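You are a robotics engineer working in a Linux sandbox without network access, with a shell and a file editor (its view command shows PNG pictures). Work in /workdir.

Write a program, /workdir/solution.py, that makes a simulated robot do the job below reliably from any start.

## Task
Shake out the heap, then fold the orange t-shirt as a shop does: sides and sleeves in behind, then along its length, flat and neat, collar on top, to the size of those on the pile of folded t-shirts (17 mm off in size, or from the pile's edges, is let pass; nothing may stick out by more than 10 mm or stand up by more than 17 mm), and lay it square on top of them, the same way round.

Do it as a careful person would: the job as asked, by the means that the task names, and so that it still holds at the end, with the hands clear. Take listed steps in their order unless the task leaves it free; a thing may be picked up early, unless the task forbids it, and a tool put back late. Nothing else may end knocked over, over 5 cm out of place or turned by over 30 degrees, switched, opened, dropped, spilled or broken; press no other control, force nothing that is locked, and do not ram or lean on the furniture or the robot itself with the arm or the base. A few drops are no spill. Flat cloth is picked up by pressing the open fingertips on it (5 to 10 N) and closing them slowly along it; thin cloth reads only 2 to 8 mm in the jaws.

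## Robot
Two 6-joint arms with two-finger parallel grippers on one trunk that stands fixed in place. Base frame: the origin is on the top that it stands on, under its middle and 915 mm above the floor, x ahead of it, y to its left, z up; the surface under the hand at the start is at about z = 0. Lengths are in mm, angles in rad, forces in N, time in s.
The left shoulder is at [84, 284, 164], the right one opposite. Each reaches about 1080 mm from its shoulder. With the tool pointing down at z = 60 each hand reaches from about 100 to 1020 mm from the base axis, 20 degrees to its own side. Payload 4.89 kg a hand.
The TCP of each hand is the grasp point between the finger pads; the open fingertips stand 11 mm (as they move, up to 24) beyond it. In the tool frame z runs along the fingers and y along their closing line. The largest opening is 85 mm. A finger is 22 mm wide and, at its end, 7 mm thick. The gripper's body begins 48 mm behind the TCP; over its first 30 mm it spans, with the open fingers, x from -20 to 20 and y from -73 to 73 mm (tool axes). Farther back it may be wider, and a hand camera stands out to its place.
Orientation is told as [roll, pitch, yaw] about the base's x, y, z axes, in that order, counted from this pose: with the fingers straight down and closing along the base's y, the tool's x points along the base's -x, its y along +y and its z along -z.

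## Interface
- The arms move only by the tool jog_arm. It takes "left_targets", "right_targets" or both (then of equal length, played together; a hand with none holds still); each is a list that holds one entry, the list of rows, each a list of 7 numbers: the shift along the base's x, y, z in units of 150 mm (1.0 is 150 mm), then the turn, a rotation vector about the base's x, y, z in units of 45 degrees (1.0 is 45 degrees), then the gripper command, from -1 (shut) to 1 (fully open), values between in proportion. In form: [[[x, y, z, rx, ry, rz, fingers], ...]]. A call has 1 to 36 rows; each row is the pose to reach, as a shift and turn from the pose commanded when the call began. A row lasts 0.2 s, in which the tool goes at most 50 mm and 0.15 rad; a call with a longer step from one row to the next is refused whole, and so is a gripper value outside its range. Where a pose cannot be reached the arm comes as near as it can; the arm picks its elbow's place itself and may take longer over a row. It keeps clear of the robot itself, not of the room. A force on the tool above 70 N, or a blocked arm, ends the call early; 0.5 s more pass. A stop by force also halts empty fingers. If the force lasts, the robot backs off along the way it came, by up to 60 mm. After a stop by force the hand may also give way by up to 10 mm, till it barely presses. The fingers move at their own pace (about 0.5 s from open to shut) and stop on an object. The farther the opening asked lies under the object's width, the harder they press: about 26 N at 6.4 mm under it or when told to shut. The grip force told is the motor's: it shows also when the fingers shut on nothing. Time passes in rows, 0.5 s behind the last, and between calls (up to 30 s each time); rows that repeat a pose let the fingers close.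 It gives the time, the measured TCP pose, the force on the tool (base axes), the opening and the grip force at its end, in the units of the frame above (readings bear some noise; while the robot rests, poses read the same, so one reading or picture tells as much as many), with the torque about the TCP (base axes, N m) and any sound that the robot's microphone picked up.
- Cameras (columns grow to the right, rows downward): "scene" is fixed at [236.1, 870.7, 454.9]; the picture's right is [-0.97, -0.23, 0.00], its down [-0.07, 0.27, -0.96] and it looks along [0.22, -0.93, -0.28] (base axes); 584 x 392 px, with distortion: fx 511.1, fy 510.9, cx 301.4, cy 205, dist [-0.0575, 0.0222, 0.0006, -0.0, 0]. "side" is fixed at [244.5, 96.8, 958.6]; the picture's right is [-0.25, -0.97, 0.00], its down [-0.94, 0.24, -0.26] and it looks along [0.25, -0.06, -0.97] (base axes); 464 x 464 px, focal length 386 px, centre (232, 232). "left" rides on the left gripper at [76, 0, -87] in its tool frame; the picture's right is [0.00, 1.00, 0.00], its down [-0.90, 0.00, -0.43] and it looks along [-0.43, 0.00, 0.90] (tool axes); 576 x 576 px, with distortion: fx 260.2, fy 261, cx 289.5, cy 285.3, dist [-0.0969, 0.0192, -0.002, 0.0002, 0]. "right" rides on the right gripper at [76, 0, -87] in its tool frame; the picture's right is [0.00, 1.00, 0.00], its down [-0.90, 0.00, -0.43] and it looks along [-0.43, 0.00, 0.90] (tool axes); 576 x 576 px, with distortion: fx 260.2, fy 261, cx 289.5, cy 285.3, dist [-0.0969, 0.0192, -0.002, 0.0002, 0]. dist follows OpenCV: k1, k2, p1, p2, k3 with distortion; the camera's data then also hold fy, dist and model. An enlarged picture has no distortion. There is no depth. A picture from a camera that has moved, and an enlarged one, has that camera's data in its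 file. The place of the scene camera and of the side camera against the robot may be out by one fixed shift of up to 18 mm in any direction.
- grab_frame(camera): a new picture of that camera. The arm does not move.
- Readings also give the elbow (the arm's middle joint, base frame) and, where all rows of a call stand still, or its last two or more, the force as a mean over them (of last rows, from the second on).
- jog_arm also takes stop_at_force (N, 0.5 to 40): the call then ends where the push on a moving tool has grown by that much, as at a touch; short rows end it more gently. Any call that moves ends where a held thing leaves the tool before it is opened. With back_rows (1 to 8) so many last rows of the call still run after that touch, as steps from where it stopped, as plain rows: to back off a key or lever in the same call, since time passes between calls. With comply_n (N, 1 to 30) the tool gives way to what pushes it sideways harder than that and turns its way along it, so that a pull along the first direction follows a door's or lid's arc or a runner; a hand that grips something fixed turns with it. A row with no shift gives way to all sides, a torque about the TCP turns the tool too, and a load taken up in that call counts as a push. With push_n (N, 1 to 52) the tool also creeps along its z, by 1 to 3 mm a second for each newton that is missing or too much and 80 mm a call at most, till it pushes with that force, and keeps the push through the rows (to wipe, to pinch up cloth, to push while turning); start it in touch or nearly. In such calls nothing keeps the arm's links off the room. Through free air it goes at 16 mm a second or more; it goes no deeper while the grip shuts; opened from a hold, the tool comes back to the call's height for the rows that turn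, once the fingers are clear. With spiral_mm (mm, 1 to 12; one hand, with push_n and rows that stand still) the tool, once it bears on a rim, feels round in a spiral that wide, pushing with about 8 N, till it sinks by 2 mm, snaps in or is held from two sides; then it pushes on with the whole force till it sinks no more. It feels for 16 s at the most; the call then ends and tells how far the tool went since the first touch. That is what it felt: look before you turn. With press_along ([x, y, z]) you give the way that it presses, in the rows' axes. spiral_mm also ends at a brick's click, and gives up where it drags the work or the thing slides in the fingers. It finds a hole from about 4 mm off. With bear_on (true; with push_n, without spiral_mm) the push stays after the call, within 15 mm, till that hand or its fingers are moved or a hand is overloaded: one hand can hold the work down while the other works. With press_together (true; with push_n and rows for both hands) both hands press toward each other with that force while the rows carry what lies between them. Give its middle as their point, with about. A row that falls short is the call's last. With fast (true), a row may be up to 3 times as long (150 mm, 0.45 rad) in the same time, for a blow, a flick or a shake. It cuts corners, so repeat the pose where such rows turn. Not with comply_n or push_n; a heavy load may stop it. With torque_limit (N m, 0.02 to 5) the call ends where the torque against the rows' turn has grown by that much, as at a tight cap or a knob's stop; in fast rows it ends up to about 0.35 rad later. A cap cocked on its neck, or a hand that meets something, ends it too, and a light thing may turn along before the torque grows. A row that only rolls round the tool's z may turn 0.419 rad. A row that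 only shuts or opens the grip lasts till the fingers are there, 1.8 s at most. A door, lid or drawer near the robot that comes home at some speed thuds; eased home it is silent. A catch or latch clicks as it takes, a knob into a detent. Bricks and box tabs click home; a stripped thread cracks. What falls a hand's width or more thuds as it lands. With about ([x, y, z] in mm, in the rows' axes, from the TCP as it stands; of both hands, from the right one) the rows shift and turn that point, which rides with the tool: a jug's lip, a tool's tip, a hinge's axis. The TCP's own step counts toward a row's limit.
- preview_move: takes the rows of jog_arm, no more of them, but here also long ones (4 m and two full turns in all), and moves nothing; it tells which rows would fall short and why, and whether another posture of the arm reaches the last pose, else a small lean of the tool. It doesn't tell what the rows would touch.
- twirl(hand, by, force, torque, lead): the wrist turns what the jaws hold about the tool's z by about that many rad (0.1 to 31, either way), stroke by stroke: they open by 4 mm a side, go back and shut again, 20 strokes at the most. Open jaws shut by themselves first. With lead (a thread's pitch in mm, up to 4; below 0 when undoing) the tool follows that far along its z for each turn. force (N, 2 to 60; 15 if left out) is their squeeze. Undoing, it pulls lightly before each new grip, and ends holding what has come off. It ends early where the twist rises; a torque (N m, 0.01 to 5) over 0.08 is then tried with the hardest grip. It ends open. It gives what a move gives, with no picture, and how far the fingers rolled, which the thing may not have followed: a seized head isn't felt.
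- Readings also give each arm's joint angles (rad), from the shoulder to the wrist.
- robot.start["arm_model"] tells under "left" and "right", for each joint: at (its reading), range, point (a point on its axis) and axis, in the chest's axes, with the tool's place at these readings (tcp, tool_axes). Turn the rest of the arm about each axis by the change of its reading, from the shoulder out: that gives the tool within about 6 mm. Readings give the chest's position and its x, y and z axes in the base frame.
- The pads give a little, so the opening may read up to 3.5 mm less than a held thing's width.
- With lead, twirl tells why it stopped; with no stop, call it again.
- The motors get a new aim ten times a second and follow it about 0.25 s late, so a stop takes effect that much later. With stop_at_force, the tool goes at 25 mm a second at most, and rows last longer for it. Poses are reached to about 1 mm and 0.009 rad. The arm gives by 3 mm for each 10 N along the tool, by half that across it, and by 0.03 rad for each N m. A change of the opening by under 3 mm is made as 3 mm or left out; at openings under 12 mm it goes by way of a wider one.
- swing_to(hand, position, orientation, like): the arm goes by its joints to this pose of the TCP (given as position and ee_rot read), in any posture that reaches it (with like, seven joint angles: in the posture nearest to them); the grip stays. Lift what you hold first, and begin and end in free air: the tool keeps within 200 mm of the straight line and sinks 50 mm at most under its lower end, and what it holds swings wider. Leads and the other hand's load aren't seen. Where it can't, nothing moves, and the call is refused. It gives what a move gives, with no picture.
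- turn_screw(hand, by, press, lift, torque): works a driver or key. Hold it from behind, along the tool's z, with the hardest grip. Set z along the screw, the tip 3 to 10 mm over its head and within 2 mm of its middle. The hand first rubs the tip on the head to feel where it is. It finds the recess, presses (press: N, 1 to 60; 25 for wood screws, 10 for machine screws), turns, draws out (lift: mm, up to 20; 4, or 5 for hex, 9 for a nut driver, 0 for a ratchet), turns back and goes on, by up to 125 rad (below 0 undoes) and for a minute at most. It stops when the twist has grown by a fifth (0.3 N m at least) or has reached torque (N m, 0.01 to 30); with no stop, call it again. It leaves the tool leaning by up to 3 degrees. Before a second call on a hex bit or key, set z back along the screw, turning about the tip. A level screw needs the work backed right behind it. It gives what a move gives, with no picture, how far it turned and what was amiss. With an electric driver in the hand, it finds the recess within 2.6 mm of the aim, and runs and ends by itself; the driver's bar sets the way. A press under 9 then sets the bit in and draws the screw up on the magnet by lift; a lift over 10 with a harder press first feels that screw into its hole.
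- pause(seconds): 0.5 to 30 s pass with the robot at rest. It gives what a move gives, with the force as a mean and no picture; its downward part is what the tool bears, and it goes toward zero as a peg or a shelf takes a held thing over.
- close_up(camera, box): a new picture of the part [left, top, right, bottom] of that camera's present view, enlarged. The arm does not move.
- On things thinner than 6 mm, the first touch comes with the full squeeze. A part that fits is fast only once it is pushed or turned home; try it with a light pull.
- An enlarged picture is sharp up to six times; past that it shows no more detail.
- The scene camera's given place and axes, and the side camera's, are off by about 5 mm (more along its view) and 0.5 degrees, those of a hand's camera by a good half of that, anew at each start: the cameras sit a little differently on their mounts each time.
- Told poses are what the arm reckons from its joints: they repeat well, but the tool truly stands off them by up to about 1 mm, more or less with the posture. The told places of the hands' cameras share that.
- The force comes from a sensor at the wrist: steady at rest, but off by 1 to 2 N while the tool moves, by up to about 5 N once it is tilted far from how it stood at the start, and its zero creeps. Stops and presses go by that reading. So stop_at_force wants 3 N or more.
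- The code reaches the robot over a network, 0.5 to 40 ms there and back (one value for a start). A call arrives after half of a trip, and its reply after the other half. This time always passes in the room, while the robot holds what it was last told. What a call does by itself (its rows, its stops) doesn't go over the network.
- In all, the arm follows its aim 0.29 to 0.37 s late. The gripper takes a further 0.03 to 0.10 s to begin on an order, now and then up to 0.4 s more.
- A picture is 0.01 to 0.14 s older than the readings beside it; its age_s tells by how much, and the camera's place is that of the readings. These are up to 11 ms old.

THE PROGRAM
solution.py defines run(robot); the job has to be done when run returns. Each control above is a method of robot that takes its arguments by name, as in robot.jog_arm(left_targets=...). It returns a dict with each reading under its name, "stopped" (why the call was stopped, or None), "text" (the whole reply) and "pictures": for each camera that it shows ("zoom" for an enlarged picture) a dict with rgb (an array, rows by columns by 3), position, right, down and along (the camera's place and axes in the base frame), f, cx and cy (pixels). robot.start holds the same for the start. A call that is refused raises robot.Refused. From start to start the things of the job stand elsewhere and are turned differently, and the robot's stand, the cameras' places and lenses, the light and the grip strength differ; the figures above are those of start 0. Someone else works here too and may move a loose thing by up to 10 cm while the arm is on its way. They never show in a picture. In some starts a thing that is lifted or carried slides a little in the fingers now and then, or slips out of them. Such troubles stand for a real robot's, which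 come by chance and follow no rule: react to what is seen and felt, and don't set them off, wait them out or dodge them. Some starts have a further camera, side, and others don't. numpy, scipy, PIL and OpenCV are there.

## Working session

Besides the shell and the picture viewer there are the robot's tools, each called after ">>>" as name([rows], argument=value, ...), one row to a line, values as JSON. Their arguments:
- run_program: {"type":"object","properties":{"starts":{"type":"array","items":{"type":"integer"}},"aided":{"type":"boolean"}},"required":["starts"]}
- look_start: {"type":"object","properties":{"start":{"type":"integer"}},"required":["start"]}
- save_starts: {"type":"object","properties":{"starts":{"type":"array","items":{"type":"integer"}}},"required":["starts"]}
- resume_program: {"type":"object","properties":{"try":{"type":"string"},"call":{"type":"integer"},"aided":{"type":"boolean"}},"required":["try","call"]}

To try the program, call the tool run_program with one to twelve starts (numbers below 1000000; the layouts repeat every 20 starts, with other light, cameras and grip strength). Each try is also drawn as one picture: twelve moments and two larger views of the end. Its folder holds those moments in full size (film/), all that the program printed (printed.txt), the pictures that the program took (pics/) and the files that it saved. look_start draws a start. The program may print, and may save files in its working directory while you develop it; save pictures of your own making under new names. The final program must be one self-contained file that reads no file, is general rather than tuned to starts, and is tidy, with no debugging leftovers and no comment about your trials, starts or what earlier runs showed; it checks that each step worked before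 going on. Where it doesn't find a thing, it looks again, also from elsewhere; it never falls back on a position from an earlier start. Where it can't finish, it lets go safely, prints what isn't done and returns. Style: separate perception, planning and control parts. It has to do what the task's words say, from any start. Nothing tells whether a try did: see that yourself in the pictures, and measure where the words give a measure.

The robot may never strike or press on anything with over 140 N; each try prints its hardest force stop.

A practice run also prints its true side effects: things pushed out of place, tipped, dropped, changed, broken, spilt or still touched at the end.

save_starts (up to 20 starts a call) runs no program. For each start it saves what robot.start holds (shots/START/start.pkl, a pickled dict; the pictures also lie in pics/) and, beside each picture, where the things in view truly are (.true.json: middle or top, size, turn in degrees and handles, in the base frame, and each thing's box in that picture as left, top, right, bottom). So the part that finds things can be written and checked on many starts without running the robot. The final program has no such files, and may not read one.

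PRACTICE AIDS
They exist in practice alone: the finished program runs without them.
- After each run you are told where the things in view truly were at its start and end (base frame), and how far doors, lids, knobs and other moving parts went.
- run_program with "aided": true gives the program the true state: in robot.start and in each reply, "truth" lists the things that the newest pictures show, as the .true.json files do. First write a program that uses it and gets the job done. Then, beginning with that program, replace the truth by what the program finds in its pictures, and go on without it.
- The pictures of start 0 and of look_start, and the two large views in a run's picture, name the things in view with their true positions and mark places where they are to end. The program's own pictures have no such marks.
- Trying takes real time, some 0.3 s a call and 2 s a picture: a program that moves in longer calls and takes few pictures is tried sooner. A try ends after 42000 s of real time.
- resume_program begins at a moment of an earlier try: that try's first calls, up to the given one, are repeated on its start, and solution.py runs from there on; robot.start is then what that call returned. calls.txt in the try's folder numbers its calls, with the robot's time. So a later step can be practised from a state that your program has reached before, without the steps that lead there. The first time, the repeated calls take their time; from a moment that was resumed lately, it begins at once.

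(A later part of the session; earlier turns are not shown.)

```bash
cd /workdir && cat > /tmp/summ.py <<'E'
import pickle,json,glob
for i in range(20):
    s=pickle.load(open(f'shots/{i}/start.pkl','rb'))
    print('==',i,list(s['pictures']),s['left_position'],s['right_position'],s['chest position'], 'scene',s['pictures']['scene']['position'], 'side', s['pictures'].get('side',{}).get('position'))
    things={}
    for f in glob.glob(f'shots/{i}/pics/*.true.json'):
        t=json.load(open(f))
        for o in (t if isinstance(t,list) else t.get('things',t)):
            things[o['name'] if isinstance(o,dict) else o]=o if isinstance(o,dict) else t[o]
    for n,o in things.items():
        print('   ',{k:v for k,v in o.items() if k not in('box',)})
E
python3 /tmp/summ.py | head -300
```

```text
== 0 ['scene', 'right', 'left', 'side'] [594.2, 380.1, 276.8] [558.2, -56.7, 281.6] [0.1, -0.1, 164.0] scene [236.1 870.7 454.9] side [244.5  96.8 958.6]
    {'name': 'orange t-shirt', 'centre': [358.0, 80.0, 35.0], 'corners': [[451.0, 79.0, 7.0], [367.0, 184.0, 7.0], [238.0, 74.0, 11.0], [330.0, -26.0, 2.0]], 'top_z': 117.0, 'own_corners': [[402.0, 73.0, 1.0], [352.0, 53.0, 2.0], [242.0, 70.0, 1.0], [398.0, 138.0, 1.0]], 'lies_open': 0.18, 'neck': [329.0, 81.0, 56.0]}
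    {'name': 'salad spinner lid', 'centre': [578.0, 530.0, 148.0], 'handles': [[445.0, 530.0, 147.0]], 'moves': 'turns', 'axis': [0.0, 1.0, 0.0], 'pivot': [704.0, 530.0, 144.0], 'now': -0.0, 'shut_open': [0.0, 100.0]}
    {'name': 'salad spinner crank', 'centre': [580.0, 375.0, 69.0], 'handles': [[580.0, 365.0, 62.0]], 'moves': 'turns', 'axis': [0.0, -1.0, 0.0], 'pivot': [580.0, 390.0, 105.0], 'now': -0.0, 'shut_open': [0.0, 360.0]}
    {'name': 'nutcracker lever', 'centre': [832.0, 358.0, 245.0], 'handles': [[831.0, 351.0, 335.0]], 'moves': 'turns', 'axis': [-1.0, 0.06, 0.0], 'pivot': [833.0, 373.0, 56.0], 'now': 85.0, 'shut_open': [0.0, 85.0]}
    {'name': 'salad spinner basket', 'centre': [580.0, 530.0, 63.0], 'moves': 'turns', 'axis': [0.0, 0.0, 1.0], 'pivot': [580.0, 530.0, 30.0], 'now': 0.0, 'shut_open': [0.0, 90.0]}
    {'name': 'salad spinner', 'centre': [580.0, 522.0, 70.0], 'size': [255.0, 240.0, 140.0], 'yaw': -90.0, 'tilt': 0, 'foot_top_z': [0.0, 140.0]}
    {'name': 'paper towel roll', 'centre': [792.0, 495.0, 140.0], 'size': [126.0, 120.0, 280.0], 'yaw': -3.0, 'tilt': 0, 'foot_top_z': [0.0, 280.0]}
    {'name': 'walnut', 'centre': [674.0, 141.0, 14.0], 'size': [38.0, 32.0, 31.0], 'yaw': 8.0, 'tilt': 18, 'foot_top_z': [-7.0, 35.0]}
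    {'name': 'sealed box of foil sheets', 'centre': [765.0, -100.0, 45.0], 'size': [340.0, 130.0, 90.0], 'yaw': -76.0, 'tilt': 0, 'foot_top_z': [0.0, 90.0]}
    {'name': 'ramekin', 'centre': [592.0, -240.0, 23.0], 'size': [86.0, 86.0, 45.0], 'yaw': -102.0, 'tilt': 0, 'foot_top_z': [0.0, 45.0]}
    {'name': 'nutcracker', 'centre': [825.0, 255.0, 37.0], 'size': [150.0, 296.0, 74.0], 'yaw': -4.0, 'tilt': 0, 'foot_top_z': [0.0, 74.0]}
    {'name': 'folded blue t-shirt', 'centre': [299.0, 514.0, 31.0], 'size': [189.0, 229.0, 21.0], 'yaw': -85.0, 'tilt': 0, 'foot_top_z': [21.0, 42.0]}
    {'name': 'folded green t-shirt', 'centre': [304.0, 513.0, 10.0], 'size': [189.0, 229.0, 21.0], 'yaw': -86.0, 'tilt': 0, 'foot_top_z': [-2.0, 22.0]}
== 1 ['scene', 'right', 'left', 'side'] [564.4, 447.2, 288.5] [545.8, -130.6, 357.7] [0.2, -0.0, 163.9] scene [1124.1  317.   346. ] side [ 161.1  138.4 1003.3]
    {'name': 'orange t-shirt', 'centre': [354.0, 77.0, 32.0], 'corners': [[454.0, 148.0, 4.0], [405.0, 178.0, 4.0], [237.0, 29.0, 8.0], [310.0, -22.0, 2.0]], 'top_z': 111.0, 'own_corners': [[350.0, 156.0, 1.0], [358.0, 84.0, 1.0], [256.0, 28.0, 1.0], [431.0, 132.0, 1.0]], 'lies_open': 0.21, 'neck': [332.0, -7.0, 5.0]}
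    {'name': 'salad spinner lid', 'centre': [578.0, 530.0, 148.0], 'handles': [[445.0, 530.0, 147.0]], 'moves': 'turns', 'axis': [0.0, 1.0, 0.0], 'pivot': [704.0, 530.0, 144.0], 'now': -0.0, 'shut_open': [0.0, 100.0]}
    {'name': 'salad spinner crank', 'centre': [580.0, 375.0, 69.0], 'handles': [[580.0, 365.0, 62.0]], 'moves': 'turns', 'axis': [0.0, -1.0, 0.0], 'pivot': [580.0, 390.0, 105.0], 'now': -0.0, 'shut_open': [0.0, 360.0]}
    {'name': 'salad spinner basket', 'centre': [580.0, 530.0, 63.0], 'moves': 'turns', 'axis': [0.0, 0.0, 1.0], 'pivot': [580.0, 530.0, 30.0], 'now': 0.0, 'shut_open': [0.0, 90.0]}
    {'name': 'salad spinner', 'centre': [580.0, 522.0, 70.0], 'size': [255.0, 240.0, 140.0], 'yaw': -90.0, 'tilt': 0, 'foot_top_z': [0.0, 140.0]}
    {'name': 'nutcracker lever', 'centre': [813.0, 381.0, 245.0], 'handles': [[813.0, 374.0, 335.0]], 'moves': 'turns', 'axis': [-1.0, -0.05, 0.0], 'pivot': [812.0, 396.0, 56.0], 'now': 85.0, 'shut_open': [0.0, 85.0]}
    {'name': 'paper towel roll', 'centre': [800.0, 510.0, 140.0], 'size': [126.0, 120.0, 280.0], 'yaw': 0.0, 'tilt': 0, 'foot_top_z': [0.0, 280.0]}
    {'name': 'walnut', 'centre': [680.0, 131.0, 14.0], 'size': [38.0, 32.0, 31.0], 'yaw': -20.0, 'tilt': 18, 'foot_top_z': [-7.0, 35.0]}
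    {'name': 'ramekin', 'centre': [583.0, -265.0, 23.0], 'size': [86.0, 86.0, 45.0], 'yaw': -117.0, 'tilt': 0, 'foot_top_z': [0.0, 45.0]}
    {'name': 'sealed box of foil sheets', 'centre': [765.0, -100.0, 45.0], 'size': [340.0, 130.0, 90.0], 'yaw': -76.0, 'tilt': 0, 'foot_top_z': [0.0, 90.0]}
    {'name': 'folded blue t-shirt', 'centre': [306.0, 584.0, 31.0], 'size': [189.0, 229.0, 21.0], 'yaw': -67.0, 'tilt': 0, 'foot_top_z': [21.0, 42.0]}
    {'name': 'folded green t-shirt', 'centre': [302.0, 539.0, 10.0], 'size': [189.0, 229.0, 21.0], 'yaw': -87.0, 'tilt': 0, 'foot_top_z': [-2.0, 22.0]}
    {'name': 'nutcracker', 'centre': [817.0, 278.0, 37.0], 'size': [150.0, 296.0, 74.0], 'yaw': 3.0, 'tilt': 0, 'foot_top_z': [0.0, 74.0]}
    {'name': 'hand coffee mill', 'centre': [530.0, 810.0, 74.0], 'size': [150.0, 150.0, 148.0], 'yaw': -90.0, 'tilt': 0, 'foot_top_z': [0.0, 148.0]}
== 2 ['scene', 'right', 'left', 'side'] [558.7, 443.0, 289.7] [653.2, -281.6, 289.2] [-0.0, -0.0, 164.0] scene [-124.8  722.   558.6] side [ 267.7 -100.  1070.8]
    {'name': 'orange t-shirt', 'centre': [354.0, 77.0, 32.0], 'corners': [[454.0, 148.0, 4.0], [405.0, 178.0, 4.0], [237.0, 29.0, 8.0], [310.0, -22.0, 2.0]], 'top_z': 111.0, 'own_corners': [[350.0, 156.0, 1.0], [358.0, 84.0, 1.0], [256.0, 28.0, 1.0], [431.0, 132.0, 1.0]], 'lies_open': 0.21, 'neck': [332.0, -7.0, 5.0]}
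    {'name': 'salad spinner lid', 'centre': [578.0, 530.0, 148.0], 'handles': [[445.0, 530.0, 147.0]], 'moves': 'turns', 'axis': [0.0, 1.0, 0.0], 'pivot': [704.0, 530.0, 144.0], 'now': -0.0, 'shut_open': [0.0, 100.0]}
    {'name': 'salad spinner crank', 'centre': [580.0, 375.0, 69.0], 'handles': [[580.0, 365.0, 62.0]], 'moves': 'turns', 'axis': [0.0, -1.0, 0.0], 'pivot': [580.0, 390.0, 105.0], 'now': -0.0, 'shut_open': [0.0, 360.0]}
    {'name': 'salad spinner basket', 'centre': [580.0, 530.0, 63.0], 'moves': 'turns', 'axis': [0.0, 0.0, 1.0], 'pivot': [580.0, 530.0, 30.0], 'now': 0.0, 'shut_open': [0.0, 90.0]}
    {'name': 'salad spinner', 'centre': [580.0, 522.0, 70.0], 'size': [255.0, 240.0, 140.0], 'yaw': -90.0, 'tilt': 0, 'foot_top_z': [0.0, 140.0]}
    {'name': 'nutcracker lever', 'centre': [825.0, 384.0, 245.0], 'handles': [[825.0, 377.0, 335.0]], 'moves': 'turns', 'axis': [-1.0, -0.01, 0.0], 'pivot': [825.0, 399.0, 56.0], 'now': 85.0, 'shut_open': [0.0, 85.0]}
    {'name': 'ramekin', 'centre': [571.0, -223.0, 23.0], 'size': [86.0, 86.0, 45.0], 'yaw': -116.0, 'tilt': 0, 'foot_top_z': [0.0, 45.0]}
    {'name': 'paper towel roll', 'centre': [810.0, 509.0, 140.0], 'size': [126.0, 120.0, 280.0], 'yaw': -2.0, 'tilt': 0, 'foot_top_z': [0.0, 280.0]}
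    {'name': 'sealed box of foil sheets', 'centre': [765.0, -100.0, 45.0], 'size': [340.0, 130.0, 90.0], 'yaw': -76.0, 'tilt': 0, 'foot_top_z': [0.0, 90.0]}
    {'name': 'walnut', 'centre': [694.0, 209.0, 14.0], 'size': [38.0, 32.0, 31.0], 'yaw': -62.0, 'tilt': 18, 'foot_top_z': [-7.0, 35.0]}
    {'name': 'folded blue t-shirt', 'centre': [273.0, 518.0, 31.0], 'size': [189.0, 229.0, 21.0], 'yaw': -109.0, 'tilt': 0, 'foot_top_z': [21.0, 42.0]}
    {'name': 'rinsed brussels sprout', 'centre': [782.0, 624.0, 16.0], 'size': [36.0, 32.0, 32.0], 'yaw': 5.0, 'tilt': 17, 'foot_top_z': [-6.0, 38.0]}
    {'name': 'hand coffee mill crank', 'centre': [465.0, 810.0, 169.0], 'handles': [[452.0, 810.0, 178.0]], 'moves': 'turns', 'axis': [0.0, 0.0, -1.0], 'pivot': [530.0, 810.0, 150.0], 'now': 0.0, 'shut_open': [0.0, 360.0]}
    {'name': 'folded green t-shirt', 'centre': [272.0, 514.0, 10.0], 'size': [189.0, 229.0, 21.0], 'yaw': -111.0, 'tilt': 0, 'foot_top_z': [-2.0, 22.0]}
    {'name': 'nutcracker', 'centre': [826.0, 281.0, 37.0], 'size': [150.0, 296.0, 74.0], 'yaw': 1.0, 'tilt': 0, 'foot_top_z': [0.0, 74.0]}
== 3 ['scene', 'right', 'left', 'side'] [603.5, 490.8, 370.1] [597.9, -77.1, 291.1] [0.0, 0.0, 164.0] scene [1177.2  194.7  377.3] side [ 276.2  177.9 1041.9]
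    {'name': 'orange t-shirt', 'centre': [354.0, 77.0, 32.0], 'corners': [[454.0, 148.0, 4.0], [405.0, 178.0, 4.0], [237.0, 29.0, 8.0], [310.0, -22.0, 2.0]], 'top_z': 111.0, 'own_corners': [[350.0, 156.0, 1.0], [358.0, 84.0, 1.0], [256.0, 28.0, 1.0], [431.0, 132.0, 1.0]], 'lies_open': 0.21, 'neck': [332.0, -7.0, 5.0]}
    {'name': 'salad spinner lid', 'centre': [578.0, 530.0, 148.0], 'handles': [[445.0, 530.0, 147.0]], 'moves': 'turns', 'axis': [0.0, 1.0, 0.0], 'pivot': [704.0, 530.0, 144.0], 'now': -0.0, 'shut_open': [0.0, 100.0]}
    {'name': 'nutcracker lever', 'centre': [833.0, 369.0, 245.0], 'handles': [[833.0, 361.0, 335.0]], 'moves': 'turns', 'axis': [-1.0, 0.06, 0.0], 'pivot': [834.0, 384.0, 56.0], 'now': 85.0, 'shut_open': [0.0, 85.0]}
    {'name': 'sealed box of foil sheets', 'centre': [765.0, -100.0, 45.0], 'size': [340.0, 130.0, 90.0], 'yaw': -76.0, 'tilt': 0, 'foot_top_z': [0.0, 90.0]}
    {'name': 'salad spinner basket', 'centre': [580.0, 530.0, 63.0], 'moves': 'turns', 'axis': [0.0, 0.0, 1.0], 'pivot': [580.0, 530.0, 30.0], 'now': 0.0, 'shut_open': [0.0, 90.0]}
    {'name': 'salad spinner', 'centre': [580.0, 522.0, 70.0], 'size': [255.0, 240.0, 140.0], 'yaw': -90.0, 'tilt': 0, 'foot_top_z': [0.0, 140.0]}
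    {'name': 'salad spinner crank', 'centre': [580.0, 375.0, 69.0], 'handles': [[580.0, 365.0, 62.0]], 'moves': 'turns', 'axis': [0.0, -1.0, 0.0], 'pivot': [580.0, 390.0, 105.0], 'now': -0.0, 'shut_open': [0.0, 360.0]}
    {'name': 'paper towel roll', 'centre': [846.0, 507.0, 140.0], 'size': [126.0, 120.0, 280.0], 'yaw': -2.0, 'tilt': 0, 'foot_top_z': [0.0, 280.0]}
    {'name': 'ramekin', 'centre': [587.0, -274.0, 23.0], 'size': [86.0, 86.0, 45.0], 'yaw': -101.0, 'tilt': 0, 'foot_top_z': [0.0, 45.0]}
    {'name': 'walnut', 'centre': [699.0, 278.0, 14.0], 'size': [38.0, 32.0, 31.0], 'yaw': -122.0, 'tilt': 18, 'foot_top_z': [-7.0, 35.0]}
    {'name': 'hand coffee mill crank', 'centre': [465.0, 810.0, 169.0], 'handles': [[452.0, 810.0, 178.0]], 'moves': 'turns', 'axis': [0.0, 0.0, -1.0], 'pivot': [530.0, 810.0, 150.0], 'now': 0.0, 'shut_open': [0.0, 360.0]}
    {'name': 'rinsed brussels sprout', 'centre': [773.0, 683.0, 16.0], 'size': [36.0, 32.0, 32.0], 'yaw': -20.0, 'tilt': 17, 'foot_top_z': [-6.0, 38.0]}
== 4 ['scene', 'right', 'left', 'side'] [534.4, 399.1, 288.9] [558.0, -55.2, 290.2] [-0.1, -0.2, 164.0] scene [1074.6  218.4  345.3] side [160.4  29.8 943.6]
    {'name': 'orange t-shirt', 'centre': [332.0, 80.0, 35.0], 'corners': [[452.0, 86.0, 11.0], [360.0, 186.0, 2.0], [239.0, 81.0, 7.0], [323.0, -24.0, 7.0]], 'top_z': 117.0, 'own_corners': [[288.0, 87.0, 1.0], [338.0, 107.0, 2.0], [448.0, 89.0, 1.0], [292.0, 22.0, 1.0]], 'lies_open': 0.18, 'neck': [362.0, 79.0, 56.0]}
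    {'name': 'salad spinner lid', 'centre': [578.0, 530.0, 148.0], 'handles': [[445.0, 530.0, 147.0]], 'moves': 'turns', 'axis': [0.0, 1.0, 0.0], 'pivot': [704.0, 530.0, 144.0], 'now': -0.0, 'shut_open': [0.0, 100.0]}
    {'name': 'salad spinner crank', 'centre': [580.0, 375.0, 69.0], 'handles': [[580.0, 365.0, 62.0]], 'moves': 'turns', 'axis': [0.0, -1.0, 0.0], 'pivot': [580.0, 390.0, 105.0], 'now': -0.0, 'shut_open': [0.0, 360.0]}
    {'name': 'salad spinner basket', 'centre': [580.0, 530.0, 63.0], 'moves': 'turns', 'axis': [0.0, 0.0, 1.0], 'pivot': [580.0, 530.0, 30.0], 'now': 0.0, 'shut_open': [0.0, 90.0]}
    {'name': 'salad spinner', 'centre': [580.0, 522.0, 70.0], 'size': [255.0, 240.0, 140.0], 'yaw': -90.0, 'tilt': 0, 'foot_top_z': [0.0, 140.0]}
    {'name': 'nutcracker lever', 'centre': [827.0, 362.0, 245.0], 'handles': [[827.0, 355.0, 335.0]], 'moves': 'turns', 'axis': [-1.0, 0.01, 0.0], 'pivot': [827.0, 377.0, 56.0], 'now': 85.0, 'shut_open': [0.0, 85.0]}
    {'name': 'walnut', 'centre': [686.0, 211.0, 14.0], 'size': [38.0, 32.0, 31.0], 'yaw': -31.0, 'tilt': 18, 'foot_top_z': [-7.0, 35.0]}
    {'name': 'sealed box of foil sheets', 'centre': [765.0, -100.0, 45.0], 'size': [340.0, 130.0, 90.0], 'yaw': -76.0, 'tilt': 0, 'foot_top_z': [0.0, 90.0]}
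    {'name': 'paper towel roll', 'centre': [809.0, 497.0, 140.0], 'size': [126.0, 120.0, 280.0], 'yaw': -1.0, 'tilt': 0, 'foot_top_z': [0.0, 280.0]}
    {'name': 'ramekin', 'centre': [540.0, -270.0, 23.0], 'size': [86.0, 86.0, 45.0], 'yaw': -103.0, 'tilt': 0, 'foot_top_z': [0.0, 45.0]}
    {'name': 'folded blue t-shirt', 'centre': [284.0, 533.0, 31.0], 'size': [189.0, 229.0, 21.0], 'yaw': -103.0, 'tilt': 0, 'foot_top_z': [21.0, 42.0]}
    {'name': 'folded green t-shirt', 'centre': [284.0, 525.0, 10.0], 'size': [189.0, 229.0, 21.0], 'yaw': -105.0, 'tilt': 0, 'foot_top_z': [-2.0, 22.0]}
    {'name': 'nutcracker', 'centre': [826.0, 259.0, 37.0], 'size': [150.0, 296.0, 74.0], 'yaw': -1.0, 'tilt': 0, 'foot_top_z': [0.0, 74.0]}
== 5 ['scene', 'right', 'left', 'side'] [512.3, 339.0, 328.8] [557.6, -61.4, 318.0] [-0.1, -0.1, 164.0] scene [1034.5  103.   461.1] side [254.6 188.3 960.3]
    {'name': 'orange t-shirt', 'centre': [332.0, 80.0, 35.0], 'corners': [[452.0, 86.0, 11.0], [360.0, 186.0, 2.0], [239.0, 81.0, 7.0], [323.0, -24.0, 7.0]], 'top_z': 117.0, 'own_corners': [[288.0, 87.0, 1.0], [338.0, 107.0, 2.0], [448.0, 89.0, 1.0], [292.0, 22.0, 1.0]], 'lies_open': 0.18, 'neck': [362.0, 79.0, 56.0]}
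    {'name': 'salad spinner crank', 'centre': [580.0, 375.0, 69.0], 'handles': [[580.0, 365.0, 62.0]], 'moves': 'turns', 'axis': [0.0, -1.0, 0.0], 'pivot': [580.0, 390.0, 105.0], 'now': -0.0, 'shut_open': [0.0, 360.0]}
    {'name': 'salad spinner lid', 'centre': [578.0, 530.0, 148.0], 'handles': [[445.0, 530.0, 147.0]], 'moves': 'turns', 'axis': [0.0, 1.0, 0.0], 'pivot': [704.0, 530.0, 144.0], 'now': -0.0, 'shut_open': [0.0, 100.0]}
    {'name': 'salad spinner', 'centre': [580.0, 522.0, 70.0], 'size': [255.0, 240.0, 140.0], 'yaw': -90.0, 'tilt': 0, 'foot_top_z': [0.0, 140.0]}
    {'name': 'salad spinner basket', 'centre': [580.0, 530.0, 63.0], 'moves': 'turns', 'axis': [0.0, 0.0, 1.0], 'pivot': [580.0, 530.0, 30.0], 'now': 0.0, 'shut_open': [0.0, 90.0]}
    {'name': 'nutcracker lever', 'centre': [835.0, 382.0, 245.0], 'handles': [[835.0, 375.0, 335.0]], 'moves': 'turns', 'axis': [-1.0, -0.01, 0.0], 'pivot': [835.0, 397.0, 56.0], 'now': 85.0, 'shut_open': [0.0, 85.0]}
    {'name': 'sealed box of foil sheets', 'centre': [765.0, -100.0, 45.0], 'size': [340.0, 130.0, 90.0], 'yaw': -76.0, 'tilt': 0, 'foot_top_z': [0.0, 90.0]}
    {'name': 'ramekin', 'centre': [554.0, -256.0, 23.0], 'size': [86.0, 86.0, 45.0], 'yaw': -72.0, 'tilt': 0, 'foot_top_z': [0.0, 45.0]}
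    {'name': 'walnut', 'centre': [687.0, 206.0, 14.0], 'size': [38.0, 32.0, 31.0], 'yaw': -50.0, 'tilt': 18, 'foot_top_z': [-7.0, 35.0]}
    {'name': 'folded blue t-shirt', 'centre': [300.0, 500.0, 31.0], 'size': [189.0, 229.0, 21.0], 'yaw': -100.0, 'tilt': 0, 'foot_top_z': [21.0, 42.0]}
    {'name': 'paper towel roll', 'centre': [819.0, 512.0, 140.0], 'size': [126.0, 120.0, 280.0], 'yaw': 2.0, 'tilt': 0, 'foot_top_z': [0.0, 280.0]}
< truncated lines 85-191 >
..., 'yaw': -106.0, 'tilt': 0, 'foot_top_z': [21.0, 42.0]}
    {'name': 'hand coffee mill crank', 'centre': [465.0, 810.0, 169.0], 'handles': [[452.0, 810.0, 178.0]], 'moves': 'turns', 'axis': [0.0, 0.0, -1.0], 'pivot': [530.0, 810.0, 150.0], 'now': 0.0, 'shut_open': [0.0, 360.0]}
    {'name': 'folded green t-shirt', 'centre': [295.0, 521.0, 10.0], 'size': [189.0, 229.0, 21.0], 'yaw': -108.0, 'tilt': 0, 'foot_top_z': [-2.0, 22.0]}
    {'name': 'nutcracker', 'centre': [814.0, 255.0, 37.0], 'size': [150.0, 296.0, 74.0], 'yaw': 2.0, 'tilt': 0, 'foot_top_z': [0.0, 74.0]}
== 14 ['scene', 'right', 'left', 'side'] [648.1, 449.1, 313.6] [653.4, -282.1, 272.0] [0.1, -0.0, 164.0] scene [1169.6 -122.4  567.7] side [  98.5   38.3 1060.3]
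    {'name': 'orange t-shirt', 'centre': [336.0, 83.0, 32.0], 'corners': [[453.0, 131.0, 8.0], [380.0, 182.0, 2.0], [236.0, 12.0, 4.0], [285.0, -18.0, 4.0]], 'top_z': 111.0, 'own_corners': [[340.0, 4.0, 1.0], [332.0, 76.0, 1.0], [434.0, 132.0, 1.0], [259.0, 28.0, 1.0]], 'lies_open': 0.21, 'neck': [358.0, 167.0, 5.0]}
    {'name': 'salad spinner lid', 'centre': [578.0, 530.0, 148.0], 'handles': [[445.0, 530.0, 147.0]], 'moves': 'turns', 'axis': [0.0, 1.0, 0.0], 'pivot': [704.0, 530.0, 144.0], 'now': -0.0, 'shut_open': [0.0, 100.0]}
    {'name': 'nutcracker lever', 'centre': [811.0, 354.0, 245.0], 'handles': [[812.0, 346.0, 335.0]], 'moves': 'turns', 'axis': [-1.0, -0.05, 0.0], 'pivot': [811.0, 369.0, 56.0], 'now': 85.0, 'shut_open': [0.0, 85.0]}
    {'name': 'paper towel roll', 'centre': [841.0, 485.0, 140.0], 'size': [126.0, 120.0, 280.0], 'yaw': 1.0, 'tilt': 0, 'foot_top_z': [0.0, 280.0]}
    {'name': 'salad spinner crank', 'centre': [580.0, 375.0, 69.0], 'handles': [[580.0, 365.0, 62.0]], 'moves': 'turns', 'axis': [0.0, -1.0, 0.0], 'pivot': [580.0, 390.0, 105.0], 'now': -0.0, 'shut_open': [0.0, 360.0]}
    {'name': 'salad spinner basket', 'centre': [580.0, 530.0, 63.0], 'moves': 'turns', 'axis': [0.0, 0.0, 1.0], 'pivot': [580.0, 530.0, 30.0], 'now': 0.0, 'shut_open': [0.0, 90.0]}
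    {'name': 'salad spinner', 'centre': [580.0, 522.0, 70.0], 'size': [255.0, 240.0, 140.0], 'yaw': -90.0, 'tilt': 0, 'foot_top_z': [0.0, 140.0]}
    {'name': 'ramekin', 'centre': [557.0, -235.0, 23.0], 'size': [86.0, 86.0, 45.0], 'yaw': -88.0, 'tilt': 0, 'foot_top_z': [0.0, 45.0]}
    {'name': 'sealed box of foil sheets', 'centre': [765.0, -100.0, 45.0], 'size': [340.0, 130.0, 90.0], 'yaw': -76.0, 'tilt': 0, 'foot_top_z': [0.0, 90.0]}
    {'name': 'walnut', 'centre': [667.0, 131.0, 14.0], 'size': [38.0, 32.0, 31.0], 'yaw': -6.0, 'tilt': 18, 'foot_top_z': [-7.0, 35.0]}
    {'name': 'rinsed brussels sprout', 'centre': [761.0, 696.0, 16.0], 'size': [36.0, 32.0, 32.0], 'yaw': 13.0, 'tilt': 17, 'foot_top_z': [-6.0, 38.0]}
    {'name': 'nutcracker', 'centre': [816.0, 251.0, 37.0], 'size': [150.0, 296.0, 74.0], 'yaw': 3.0, 'tilt': 0, 'foot_top_z': [0.0, 74.0]}
    {'name': 'hand coffee mill crank', 'centre': [465.0, 810.0, 169.0], 'handles': [[452.0, 810.0, 178.0]], 'moves': 'turns', 'axis': [0.0, 0.0, -1.0], 'pivot': [530.0, 810.0, 150.0], 'now': 0.0, 'shut_open': [0.0, 360.0]}
== 15 ['scene', 'right', 'left', 'side'] [522.0, 375.0, 355.8] [546.6, -126.5, 339.6] [0.1, 0.1, 164.0] scene [1386.1  387.   527.2] side [ 27.  127.1 934.1]
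    {'name': 'orange t-shirt', 'centre': [354.0, 77.0, 32.0], 'corners': [[454.0, 148.0, 4.0], [405.0, 178.0, 4.0], [237.0, 29.0, 8.0], [310.0, -22.0, 2.0]], 'top_z': 111.0, 'own_corners': [[350.0, 156.0, 1.0], [358.0, 84.0, 1.0], [256.0, 28.0, 1.0], [431.0, 132.0, 1.0]], 'lies_open': 0.21, 'neck': [332.0, -7.0, 5.0]}
    {'name': 'salad spinner lid', 'centre': [578.0, 530.0, 148.0], 'handles': [[445.0, 530.0, 147.0]], 'moves': 'turns', 'axis': [0.0, 1.0, 0.0], 'pivot': [704.0, 530.0, 144.0], 'now': -0.0, 'shut_open': [0.0, 100.0]}
    {'name': 'salad spinner crank', 'centre': [580.0, 375.0, 69.0], 'handles': [[580.0, 365.0, 62.0]], 'moves': 'turns', 'axis': [0.0, -1.0, 0.0], 'pivot': [580.0, 390.0, 105.0], 'now': -0.0, 'shut_open': [0.0, 360.0]}
    {'name': 'nutcracker lever', 'centre': [834.0, 361.0, 245.0], 'handles': [[834.0, 354.0, 335.0]], 'moves': 'turns', 'axis': [-1.0, 0.08, 0.0], 'pivot': [835.0, 376.0, 56.0], 'now': 85.0, 'shut_open': [0.0, 85.0]}
    {'name': 'ramekin', 'centre': [584.0, -208.0, 23.0], 'size': [86.0, 86.0, 45.0], 'yaw': -97.0, 'tilt': 0, 'foot_top_z': [0.0, 45.0]}
    {'name': 'salad spinner basket', 'centre': [580.0, 530.0, 63.0], 'moves': 'turns', 'axis': [0.0, 0.0, 1.0], 'pivot': [580.0, 530.0, 30.0], 'now': 0.0, 'shut_open': [0.0, 90.0]}
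    {'name': 'salad spinner', 'centre': [580.0, 522.0, 70.0], 'size': [255.0, 240.0, 140.0], 'yaw': -90.0, 'tilt': 0, 'foot_top_z': [0.0, 140.0]}
    {'name': 'sealed box of foil sheets', 'centre': [765.0, -100.0, 45.0], 'size': [340.0, 130.0, 90.0], 'yaw': -76.0, 'tilt': 0, 'foot_top_z': [0.0, 90.0]}
    {'name': 'walnut', 'centre': [674.0, 145.0, 14.0], 'size': [38.0, 32.0, 31.0], 'yaw': -11.0, 'tilt': 18, 'foot_top_z': [-7.0, 35.0]}
    {'name': 'paper towel roll', 'centre': [846.0, 499.0, 140.0], 'size': [126.0, 120.0, 280.0], 'yaw': 1.0, 'tilt': 0, 'foot_top_z': [0.0, 280.0]}
    {'name': 'folded blue t-shirt', 'centre': [305.0, 526.0, 31.0], 'size': [189.0, 229.0, 21.0], 'yaw': -92.0, 'tilt': 0, 'foot_top_z': [21.0, 42.0]}
    {'name': 'folded green t-shirt', 'centre': [306.0, 520.0, 10.0], 'size': [189.0, 229.0, 21.0], 'yaw': -93.0, 'tilt': 0, 'foot_top_z': [-2.0, 22.0]}
== 16 ['scene', 'right', 'left', 'side'] [539.8, 317.5, 264.5] [558.4, -54.7, 337.9] [0.2, 0.2, 163.8] scene [1065.1  240.2  320.7] side [ 52.  122.9 900.6]
    {'name': 'orange t-shirt', 'centre': [354.0, 77.0, 32.0], 'corners': [[454.0, 148.0, 4.0], [405.0, 178.0, 4.0], [237.0, 29.0, 8.0], [310.0, -22.0, 2.0]], 'top_z': 111.0, 'own_corners': [[350.0, 156.0, 1.0], [358.0, 84.0, 1.0], [256.0, 28.0, 1.0], [431.0, 132.0, 1.0]], 'lies_open': 0.21, 'neck': [332.0, -7.0, 5.0]}
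    {'name': 'salad spinner crank', 'centre': [580.0, 375.0, 69.0], 'handles': [[580.0, 365.0, 62.0]], 'moves': 'turns', 'axis': [0.0, -1.0, 0.0], 'pivot': [580.0, 390.0, 105.0], 'now': -0.0, 'shut_open': [0.0, 360.0]}
    {'name': 'salad spinner lid', 'centre': [578.0, 530.0, 148.0], 'handles': [[445.0, 530.0, 147.0]], 'moves': 'turns', 'axis': [0.0, 1.0, 0.0], 'pivot': [704.0, 530.0, 144.0], 'now': -0.0, 'shut_open': [0.0, 100.0]}
    {'name': 'walnut', 'centre': [691.0, 154.0, 14.0], 'size': [38.0, 32.0, 31.0], 'yaw': -8.0, 'tilt': 18, 'foot_top_z': [-7.0, 35.0]}
    {'name': 'nutcracker lever', 'centre': [821.0, 363.0, 245.0], 'handles': [[821.0, 356.0, 335.0]], 'moves': 'turns', 'axis': [-1.0, 0.0, 0.0], 'pivot': [821.0, 378.0, 56.0], 'now': 85.0, 'shut_open': [0.0, 85.0]}
    {'name': 'salad spinner', 'centre': [580.0, 522.0, 70.0], 'size': [255.0, 240.0, 140.0], 'yaw': -90.0, 'tilt': 0, 'foot_top_z': [0.0, 140.0]}
    {'name': 'salad spinner basket', 'centre': [580.0, 530.0, 63.0], 'moves': 'turns', 'axis': [0.0, 0.0, 1.0], 'pivot': [580.0, 530.0, 30.0], 'now': 0.0, 'shut_open': [0.0, 90.0]}
    {'name': 'paper towel roll', 'centre': [808.0, 501.0, 140.0], 'size': [126.0, 120.0, 280.0], 'yaw': 2.0, 'tilt': 0, 'foot_top_z': [0.0, 280.0]}
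    {'name': 'sealed box of foil sheets', 'centre': [765.0, -100.0, 45.0], 'size': [340.0, 130.0, 90.0], 'yaw': -76.0, 'tilt': 0, 'foot_top_z': [0.0, 90.0]}
    {'name': 'ramekin', 'centre': [575.0, -257.0, 23.0], 'size': [86.0, 86.0, 45.0], 'yaw': -84.0, 'tilt': 0, 'foot_top_z': [0.0, 45.0]}
    {'name': 'nutcracker', 'centre': [822.0, 260.0, 37.0], 'size': [150.0, 296.0, 74.0], 'yaw': 0.0, 'tilt': 0, 'foot_top_z': [0.0, 74.0]}
    {'name': 'folded blue t-shirt', 'centre': [275.0, 532.0, 31.0], 'size': [189.0, 229.0, 21.0], 'yaw': -67.0, 'tilt': 0, 'foot_top_z': [21.0, 42.0]}
    {'name': 'folded green t-shirt', 'centre': [278.0, 527.0, 10.0], 'size': [189.0, 229.0, 21.0], 'yaw': -69.0, 'tilt': 0, 'foot_top_z': [-2.0, 22.0]}
== 17 ['scene', 'right', 'left', 'side'] [538.9, 351.5, 288.5] [550.0, -107.8, 307.5] [0.1, 0.0, 164.0] scene [1019.4  389.7  394.5] side [257.2  82.2 965.3]
    {'name': 'orange t-shirt', 'centre': [358.0, 80.0, 35.0], 'corners': [[451.0, 79.0, 7.0], [367.0, 184.0, 7.0], [238.0, 74.0, 11.0], [330.0, -26.0, 2.0]], 'top_z': 117.0, 'own_corners': [[402.0, 73.0, 1.0], [352.0, 53.0, 2.0], [242.0, 71.0, 1.0], [398.0, 138.0, 1.0]], 'lies_open': 0.18, 'neck': [329.0, 81.0, 56.0]}
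    {'name': 'salad spinner crank', 'centre': [580.0, 375.0, 69.0], 'handles': [[580.0, 365.0, 62.0]], 'moves': 'turns', 'axis': [0.0, -1.0, 0.0], 'pivot': [580.0, 390.0, 105.0], 'now': -0.0, 'shut_open': [0.0, 360.0]}
    {'name': 'salad spinner lid', 'centre': [578.0, 530.0, 148.0], 'handles': [[445.0, 530.0, 147.0]], 'moves': 'turns', 'axis': [0.0, 1.0, 0.0], 'pivot': [704.0, 530.0, 144.0], 'now': -0.0, 'shut_open': [0.0, 100.0]}
    {'name': 'nutcracker lever', 'centre': [810.0, 368.0, 245.0], 'handles': [[810.0, 361.0, 335.0]], 'moves': 'turns', 'axis': [-1.0, 0.0, 0.0], 'pivot': [810.0, 383.0, 56.0], 'now': 85.0, 'shut_open': [0.0, 85.0]}
    {'name': 'salad spinner', 'centre': [580.0, 522.0, 70.0], 'size': [255.0, 240.0, 140.0], 'yaw': -90.0, 'tilt': 0, 'foot_top_z': [0.0, 140.0]}
    {'name': 'salad spinner basket', 'centre': [580.0, 530.0, 63.0], 'moves': 'turns', 'axis': [0.0, 0.0, 1.0], 'pivot': [580.0, 530.0, 30.0], 'now': 0.0, 'shut_open': [0.0, 90.0]}
    {'name': 'walnut', 'centre': [662.0, 132.0, 14.0], 'size': [38.0, 32.0, 31.0], 'yaw': -12.0, 'tilt': 18, 'foot_top_z': [-7.0, 35.0]}
    {'name': 'ramekin', 'centre': [540.0, -276.0, 23.0], 'size': [86.0, 86.0, 45.0], 'yaw': -103.0, 'tilt': 0, 'foot_top_z': [0.0, 45.0]}
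    {'name': 'sealed box of foil sheets', 'centre': [765.0, -100.0, 45.0], 'size': [340.0, 130.0, 90.0], 'yaw': -76.0, 'tilt': 0, 'foot_top_z': [0.0, 90.0]}
    {'name': 'paper towel roll', 'centre': [807.0, 506.0, 140.0], 'size': [126.0, 120.0, 280.0], 'yaw': 0.0, 'tilt': 0, 'foot_top_z': [0.0, 280.0]}
    {'name': 'nutcracker', 'centre': [810.0, 265.0, 37.0], 'size': [150.0, 296.0, 74.0], 'yaw': 0.0, 'tilt': 0, 'foot_top_z': [0.0, 74.0]}
    {'name': 'folded blue t-shirt', 'centre': [284.0, 527.0, 31.0], 'size': [189.0, 229.0, 21.0], 'yaw': -79.0, 'tilt': 0, 'foot_top_z': [21.0, 42.0]}
    {'name': 'folded green t-shirt', 'centre': [288.0, 528.0, 10.0], 'size': [189.0, 229.0, 21.0], 'yaw': -80.0, 'tilt': 0, 'foot_top_z': [-2.0, 22.0]}
== 18 ['scene', 'right', 'left', 'side'] [556.5, 367.4, 344.8] [613.5, -164.5, 276.1] [-0.0, -0.2, 163.9] scene [1114.4   10.1  467.1] side [151.8  96.8 979.5]
    {'name': 'orange t-shirt', 'centre': [358.0, 80.0, 35.0], 'corners': [[451.0, 79.0, 7.0], [367.0, 184.0, 7.0], [238.0, 74.0, 11.0], [330.0, -26.0, 2.0]], 'top_z': 117.0, 'own_corners': [[402.0, 73.0, 1.0], [352.0, 53.0, 2.0], [242.0, 70.0, 1.0], [398.0, 138.0, 1.0]], 'lies_open': 0.18, 'neck': [329.0, 81.0, 56.0]}
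    {'name': 'salad spinner lid', 'centre': [578.0, 530.0, 148.0], 'handles': [[445.0, 530.0, 147.0]], 'moves': 'turns', 'axis': [0.0, 1.0, 0.0], 'pivot': [704.0, 530.0, 144.0], 'now': -0.0, 'shut_open': [0.0, 100.0]}
    {'name': 'nutcracker lever', 'centre': [809.0, 369.0, 245.0], 'handles': [[810.0, 362.0, 335.0]], 'moves': 'turns', 'axis': [-1.0, -0.09, 0.0], 'pivot': [808.0, 384.0, 56.0], 'now': 85.0, 'shut_open': [0.0, 85.0]}
    {'name': 'salad spinner crank', 'centre': [580.0, 375.0, 69.0], 'handles': [[580.0, 365.0, 62.0]], 'moves': 'turns', 'axis': [0.0, -1.0, 0.0], 'pivot': [580.0, 390.0, 105.0], 'now': -0.0, 'shut_open': [0.0, 360.0]}
    {'name': 'sealed box of foil sheets', 'centre': [765.0, -100.0, 45.0], 'size': [340.0, 130.0, 90.0], 'yaw': -76.0, 'tilt': 0, 'foot_top_z': [0.0, 90.0]}
    {'name': 'ramekin', 'centre': [560.0, -274.0, 23.0], 'size': [86.0, 86.0, 45.0], 'yaw': -110.0, 'tilt': 0, 'foot_top_z': [0.0, 45.0]}
    {'name': 'salad spinner basket', 'centre': [580.0, 530.0, 63.0], 'moves': 'turns', 'axis': [0.0, 0.0, 1.0], 'pivot': [580.0, 530.0, 30.0], 'now': 0.0, 'shut_open': [0.0, 90.0]}
    {'name': 'salad spinner', 'centre': [580.0, 522.0, 70.0], 'size': [255.0, 240.0, 140.0], 'yaw': -90.0, 'tilt': 0, 'foot_top_z': [0.0, 140.0]}
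    {'name': 'walnut', 'centre': [674.0, 129.0, 14.0], 'size': [38.0, 32.0, 31.0], 'yaw': 3.0, 'tilt': 18, 'foot_top_z': [-7.0, 35.0]}
    {'name': 'paper towel roll', 'centre': [818.0, 503.0, 140.0], 'size': [126.0, 120.0, 280.0], 'yaw': 7.0, 'tilt': 0, 'foot_top_z': [0.0, 280.0]}
    {'name': 'nutcracker', 'centre': [819.0, 266.0, 37.0], 'size': [150.0, 296.0, 74.0], 'yaw': 5.0, 'tilt': 0, 'foot_top_z': [0.0, 74.0]}
    {'name': 'folded blue t-shirt', 'centre': [285.0, 510.0, 31.0], 'size': [189.0, 229.0, 21.0], 'yaw': -77.0, 'tilt': 0, 'foot_top_z': [21.0, 42.0]}
== 19 ['scene', 'right', 'left', 'side'] [539.7, 335.7, 361.4] [545.8, -129.7, 311.7] [0.0, -0.1, 164.1] scene [1002.6 -264.2  323. ] side [195.2 130.3 980.6]
    {'name': 'orange t-shirt', 'centre': [336.0, 83.0, 32.0], 'corners': [[453.0, 130.0, 8.0], [380.0, 182.0, 2.0], [236.0, 12.0, 4.0], [285.0, -18.0, 4.0]], 'top_z': 111.0, 'own_corners': [[340.0, 4.0, 1.0], [332.0, 76.0, 1.0], [434.0, 132.0, 1.0], [259.0, 28.0, 1.0]], 'lies_open': 0.21, 'neck': [358.0, 167.0, 5.0]}
    {'name': 'salad spinner lid', 'centre': [578.0, 530.0, 148.0], 'handles': [[445.0, 530.0, 147.0]], 'moves': 'turns', 'axis': [0.0, 1.0, 0.0], 'pivot': [704.0, 530.0, 144.0], 'now': -0.0, 'shut_open': [0.0, 100.0]}
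    {'name': 'salad spinner crank', 'centre': [580.0, 375.0, 69.0], 'handles': [[580.0, 365.0, 62.0]], 'moves': 'turns', 'axis': [0.0, -1.0, 0.0], 'pivot': [580.0, 390.0, 105.0], 'now': -0.0, 'shut_open': [0.0, 360.0]}
    {'name': 'nutcracker lever', 'centre': [815.0, 386.0, 245.0], 'handles': [[815.0, 378.0, 335.0]], 'moves': 'turns', 'axis': [-1.0, 0.04, 0.0], 'pivot': [816.0, 401.0, 56.0], 'now': 85.0, 'shut_open': [0.0, 85.0]}
    {'name': 'ramekin', 'centre': [591.0, -252.0, 23.0], 'size': [86.0, 86.0, 45.0], 'yaw': -84.0, 'tilt': 0, 'foot_top_z': [0.0, 45.0]}
    {'name': 'sealed box of foil sheets', 'centre': [765.0, -100.0, 45.0], 'size': [340.0, 130.0, 90.0], 'yaw': -76.0, 'tilt': 0, 'foot_top_z': [0.0, 90.0]}
    {'name': 'salad spinner basket', 'centre': [580.0, 530.0, 63.0], 'moves': 'turns', 'axis': [0.0, 0.0, 1.0], 'pivot': [580.0, 530.0, 30.0], 'now': 0.0, 'shut_open': [0.0, 90.0]}
    {'name': 'salad spinner', 'centre': [580.0, 522.0, 70.0], 'size': [255.0, 240.0, 140.0], 'yaw': -90.0, 'tilt': 0, 'foot_top_z': [0.0, 140.0]}
    {'name': 'walnut', 'centre': [678.0, 127.0, 14.0], 'size': [38.0, 32.0, 31.0], 'yaw': -14.0, 'tilt': 18, 'foot_top_z': [-7.0, 35.0]}
    {'name': 'paper towel roll', 'centre': [800.0, 510.0, 140.0], 'size': [126.0, 120.0, 280.0], 'yaw': 0.0, 'tilt': 0, 'foot_top_z': [0.0, 280.0]}
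    {'name': 'nutcracker', 'centre': [811.0, 283.0, 37.0], 'size': [150.0, 296.0, 74.0], 'yaw': -2.0, 'tilt': 0, 'foot_top_z': [0.0, 74.0]}
```

```bash
cd /workdir && cat > /tmp/summ.py <<'E'
import pickle,json,glob,cv2,numpy as np
ims={'side':[],'scene':[]}
for i in range(20):
    s=pickle.load(open(f'shots/{i}/start.pkl','rb'))
    things={}
    for f in glob.glob(f'shots/{i}/pics/*.true.json'):
        for o in json.load(open(f))['things']: things[o['name']]=o
    b=things.get('folded blue t-shirt',{}); g=things.get('folded green t-shirt',{}); o=things['orange t-shirt']
    print(i,'side' in s['pictures'],o['centre'],o['neck'],'|',b.get('centre'),b.get('yaw'),g.get('centre'),g.get('yaw'),things.get('ramekin',{}).get('centre'), s['pictures']['side']['rgb'].shape, s['pictures']['left']['rgb'].shape,s['pictures']['left']['f'],s['pictures']['side']['f'])
    for c in ims:
        im=s['pictures'][c]['rgb'][:,:,::-1].copy()
        im=cv2.resize(im,(400,400) if c=='side' else (400,270))
        cv2.putText(im,str(i),(5,25),0,0.9,(0,255,255),2)
        ims[c].append(im)
for c in ims:
    cv2.imwrite(f'/tmp/all_{c}.png',np.vstack([np.hstack(ims[c][r*5:r*5+5]) for r in range(4)]))
E
python3 /tmp/summ.py
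```

```text
0 True [358.0, 80.0, 35.0] [329.0, 81.0, 56.0] | [299.0, 514.0, 31.0] -85.0 [304.0, 513.0, 10.0] -86.0 [592.0, -240.0, 23.0] (464, 464, 3) (576, 576, 3) 260.2 385.6
1 True [354.0, 77.0, 32.0] [332.0, -7.0, 5.0] | [306.0, 584.0, 31.0] -67.0 [302.0, 539.0, 10.0] -87.0 [583.0, -265.0, 23.0] (464, 464, 3) (576, 576, 3) 260.2 394.7
2 True [354.0, 77.0, 32.0] [332.0, -7.0, 5.0] | [273.0, 518.0, 31.0] -109.0 [272.0, 514.0, 10.0] -111.0 [571.0, -223.0, 23.0] (464, 464, 3) (576, 576, 3) 260.2 392.9
3 True [354.0, 77.0, 32.0] [332.0, -7.0, 5.0] | None None None None [587.0, -274.0, 23.0] (464, 464, 3) (576, 576, 3) 260.2 316.0
4 True [332.0, 80.0, 35.0] [362.0, 79.0, 56.0] | [284.0, 533.0, 31.0] -103.0 [284.0, 525.0, 10.0] -105.0 [540.0, -270.0, 23.0] (464, 464, 3) (576, 576, 3) 260.2 388.5
5 True [332.0, 80.0, 35.0] [362.0, 79.0, 56.0] | [300.0, 500.0, 31.0] -100.0 [300.0, 489.0, 10.0] -101.0 [554.0, -256.0, 23.0] (464, 464, 3) (576, 576, 3) 260.2 503.8
6 True [332.0, 80.0, 35.0] [362.0, 79.0, 56.0] | [270.0, 503.0, 31.0] -89.0 [272.0, 498.0, 10.0] -91.0 [559.0, -247.0, 23.0] (464, 464, 3) (576, 576, 3) 260.2 468.9
7 True [336.0, 83.0, 32.0] [358.0, 167.0, 5.0] | [305.0, 506.0, 31.0] -86.0 [309.0, 504.0, 10.0] -87.0 [582.0, -240.0, 23.0] (464, 464, 3) (576, 576, 3) 260.2 363.2
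8 True [354.0, 77.0, 32.0] [332.0, -7.0, 5.0] | [360.0, 621.0, 26.0] -94.0 None None [563.0, -242.0, 23.0] (464, 464, 3) (576, 576, 3) 260.2 483.4
9 True [358.0, 80.0, 35.0] [329.0, 81.0, 56.0] | [291.0, 510.0, 31.0] -96.0 [292.0, 500.0, 10.0] -97.0 [582.0, -243.0, 23.0] (464, 464, 3) (576, 576, 3) 260.2 637.4
10 True [336.0, 83.0, 32.0] [358.0, 167.0, 5.0] | [304.0, 499.0, 31.0] -86.0 [309.0, 497.0, 10.0] -87.0 [586.0, -217.0, 23.0] (464, 464, 3) (576, 576, 3) 260.2 494.8
11 True [358.0, 80.0, 35.0] [329.0, 81.0, 56.0] | [283.0, 502.0, 31.0] -100.0 [284.0, 491.0, 10.0] -101.0 [569.0, -214.0, 23.0] (464, 464, 3) (576, 576, 3) 260.2 425.6
12 True [354.0, 77.0, 32.0] [332.0, -7.0, 5.0] | None None None None [561.0, -279.0, 23.0] (464, 464, 3) (576, 576, 3) 260.2 637.4
13 True [336.0, 83.0, 32.0] [358.0, 167.0, 5.0] | [296.0, 527.0, 31.0] -106.0 [295.0, 521.0, 10.0] -108.0 [552.0, -221.0, 23.0] (464, 464, 3) (576, 576, 3) 260.2 375.4
14 True [336.0, 83.0, 32.0] [358.0, 167.0, 5.0] | None None None None [557.0, -235.0, 23.0] (464, 464, 3) (576, 576, 3) 260.2 423.5
15 True [354.0, 77.0, 32.0] [332.0, -7.0, 5.0] | [305.0, 526.0, 31.0] -92.0 [306.0, 520.0, 10.0] -93.0 [584.0, -208.0, 23.0] (464, 464, 3) (576, 576, 3) 260.2 559.5
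16 True [354.0, 77.0, 32.0] [332.0, -7.0, 5.0] | [275.0, 532.0, 31.0] -67.0 [278.0, 527.0, 10.0] -69.0 [575.0, -257.0, 23.0] (464, 464, 3) (576, 576, 3) 260.2 565.7
17 True [358.0, 80.0, 35.0] [329.0, 81.0, 56.0] | [284.0, 527.0, 31.0] -79.0 [288.0, 528.0, 10.0] -80.0 [540.0, -276.0, 23.0] (464, 464, 3) (576, 576, 3) 260.2 369.9
18 True [358.0, 80.0, 35.0] [329.0, 81.0, 56.0] | [285.0, 510.0, 31.0] -77.0 None None [560.0, -274.0, 23.0] (464, 464, 3) (576, 576, 3) 260.2 508.0
19 True [336.0, 83.0, 32.0] [358.0, 167.0, 5.0] | None None None None [591.0, -252.0, 23.0] (464, 464, 3) (576, 576, 3) 260.2 399.9
```

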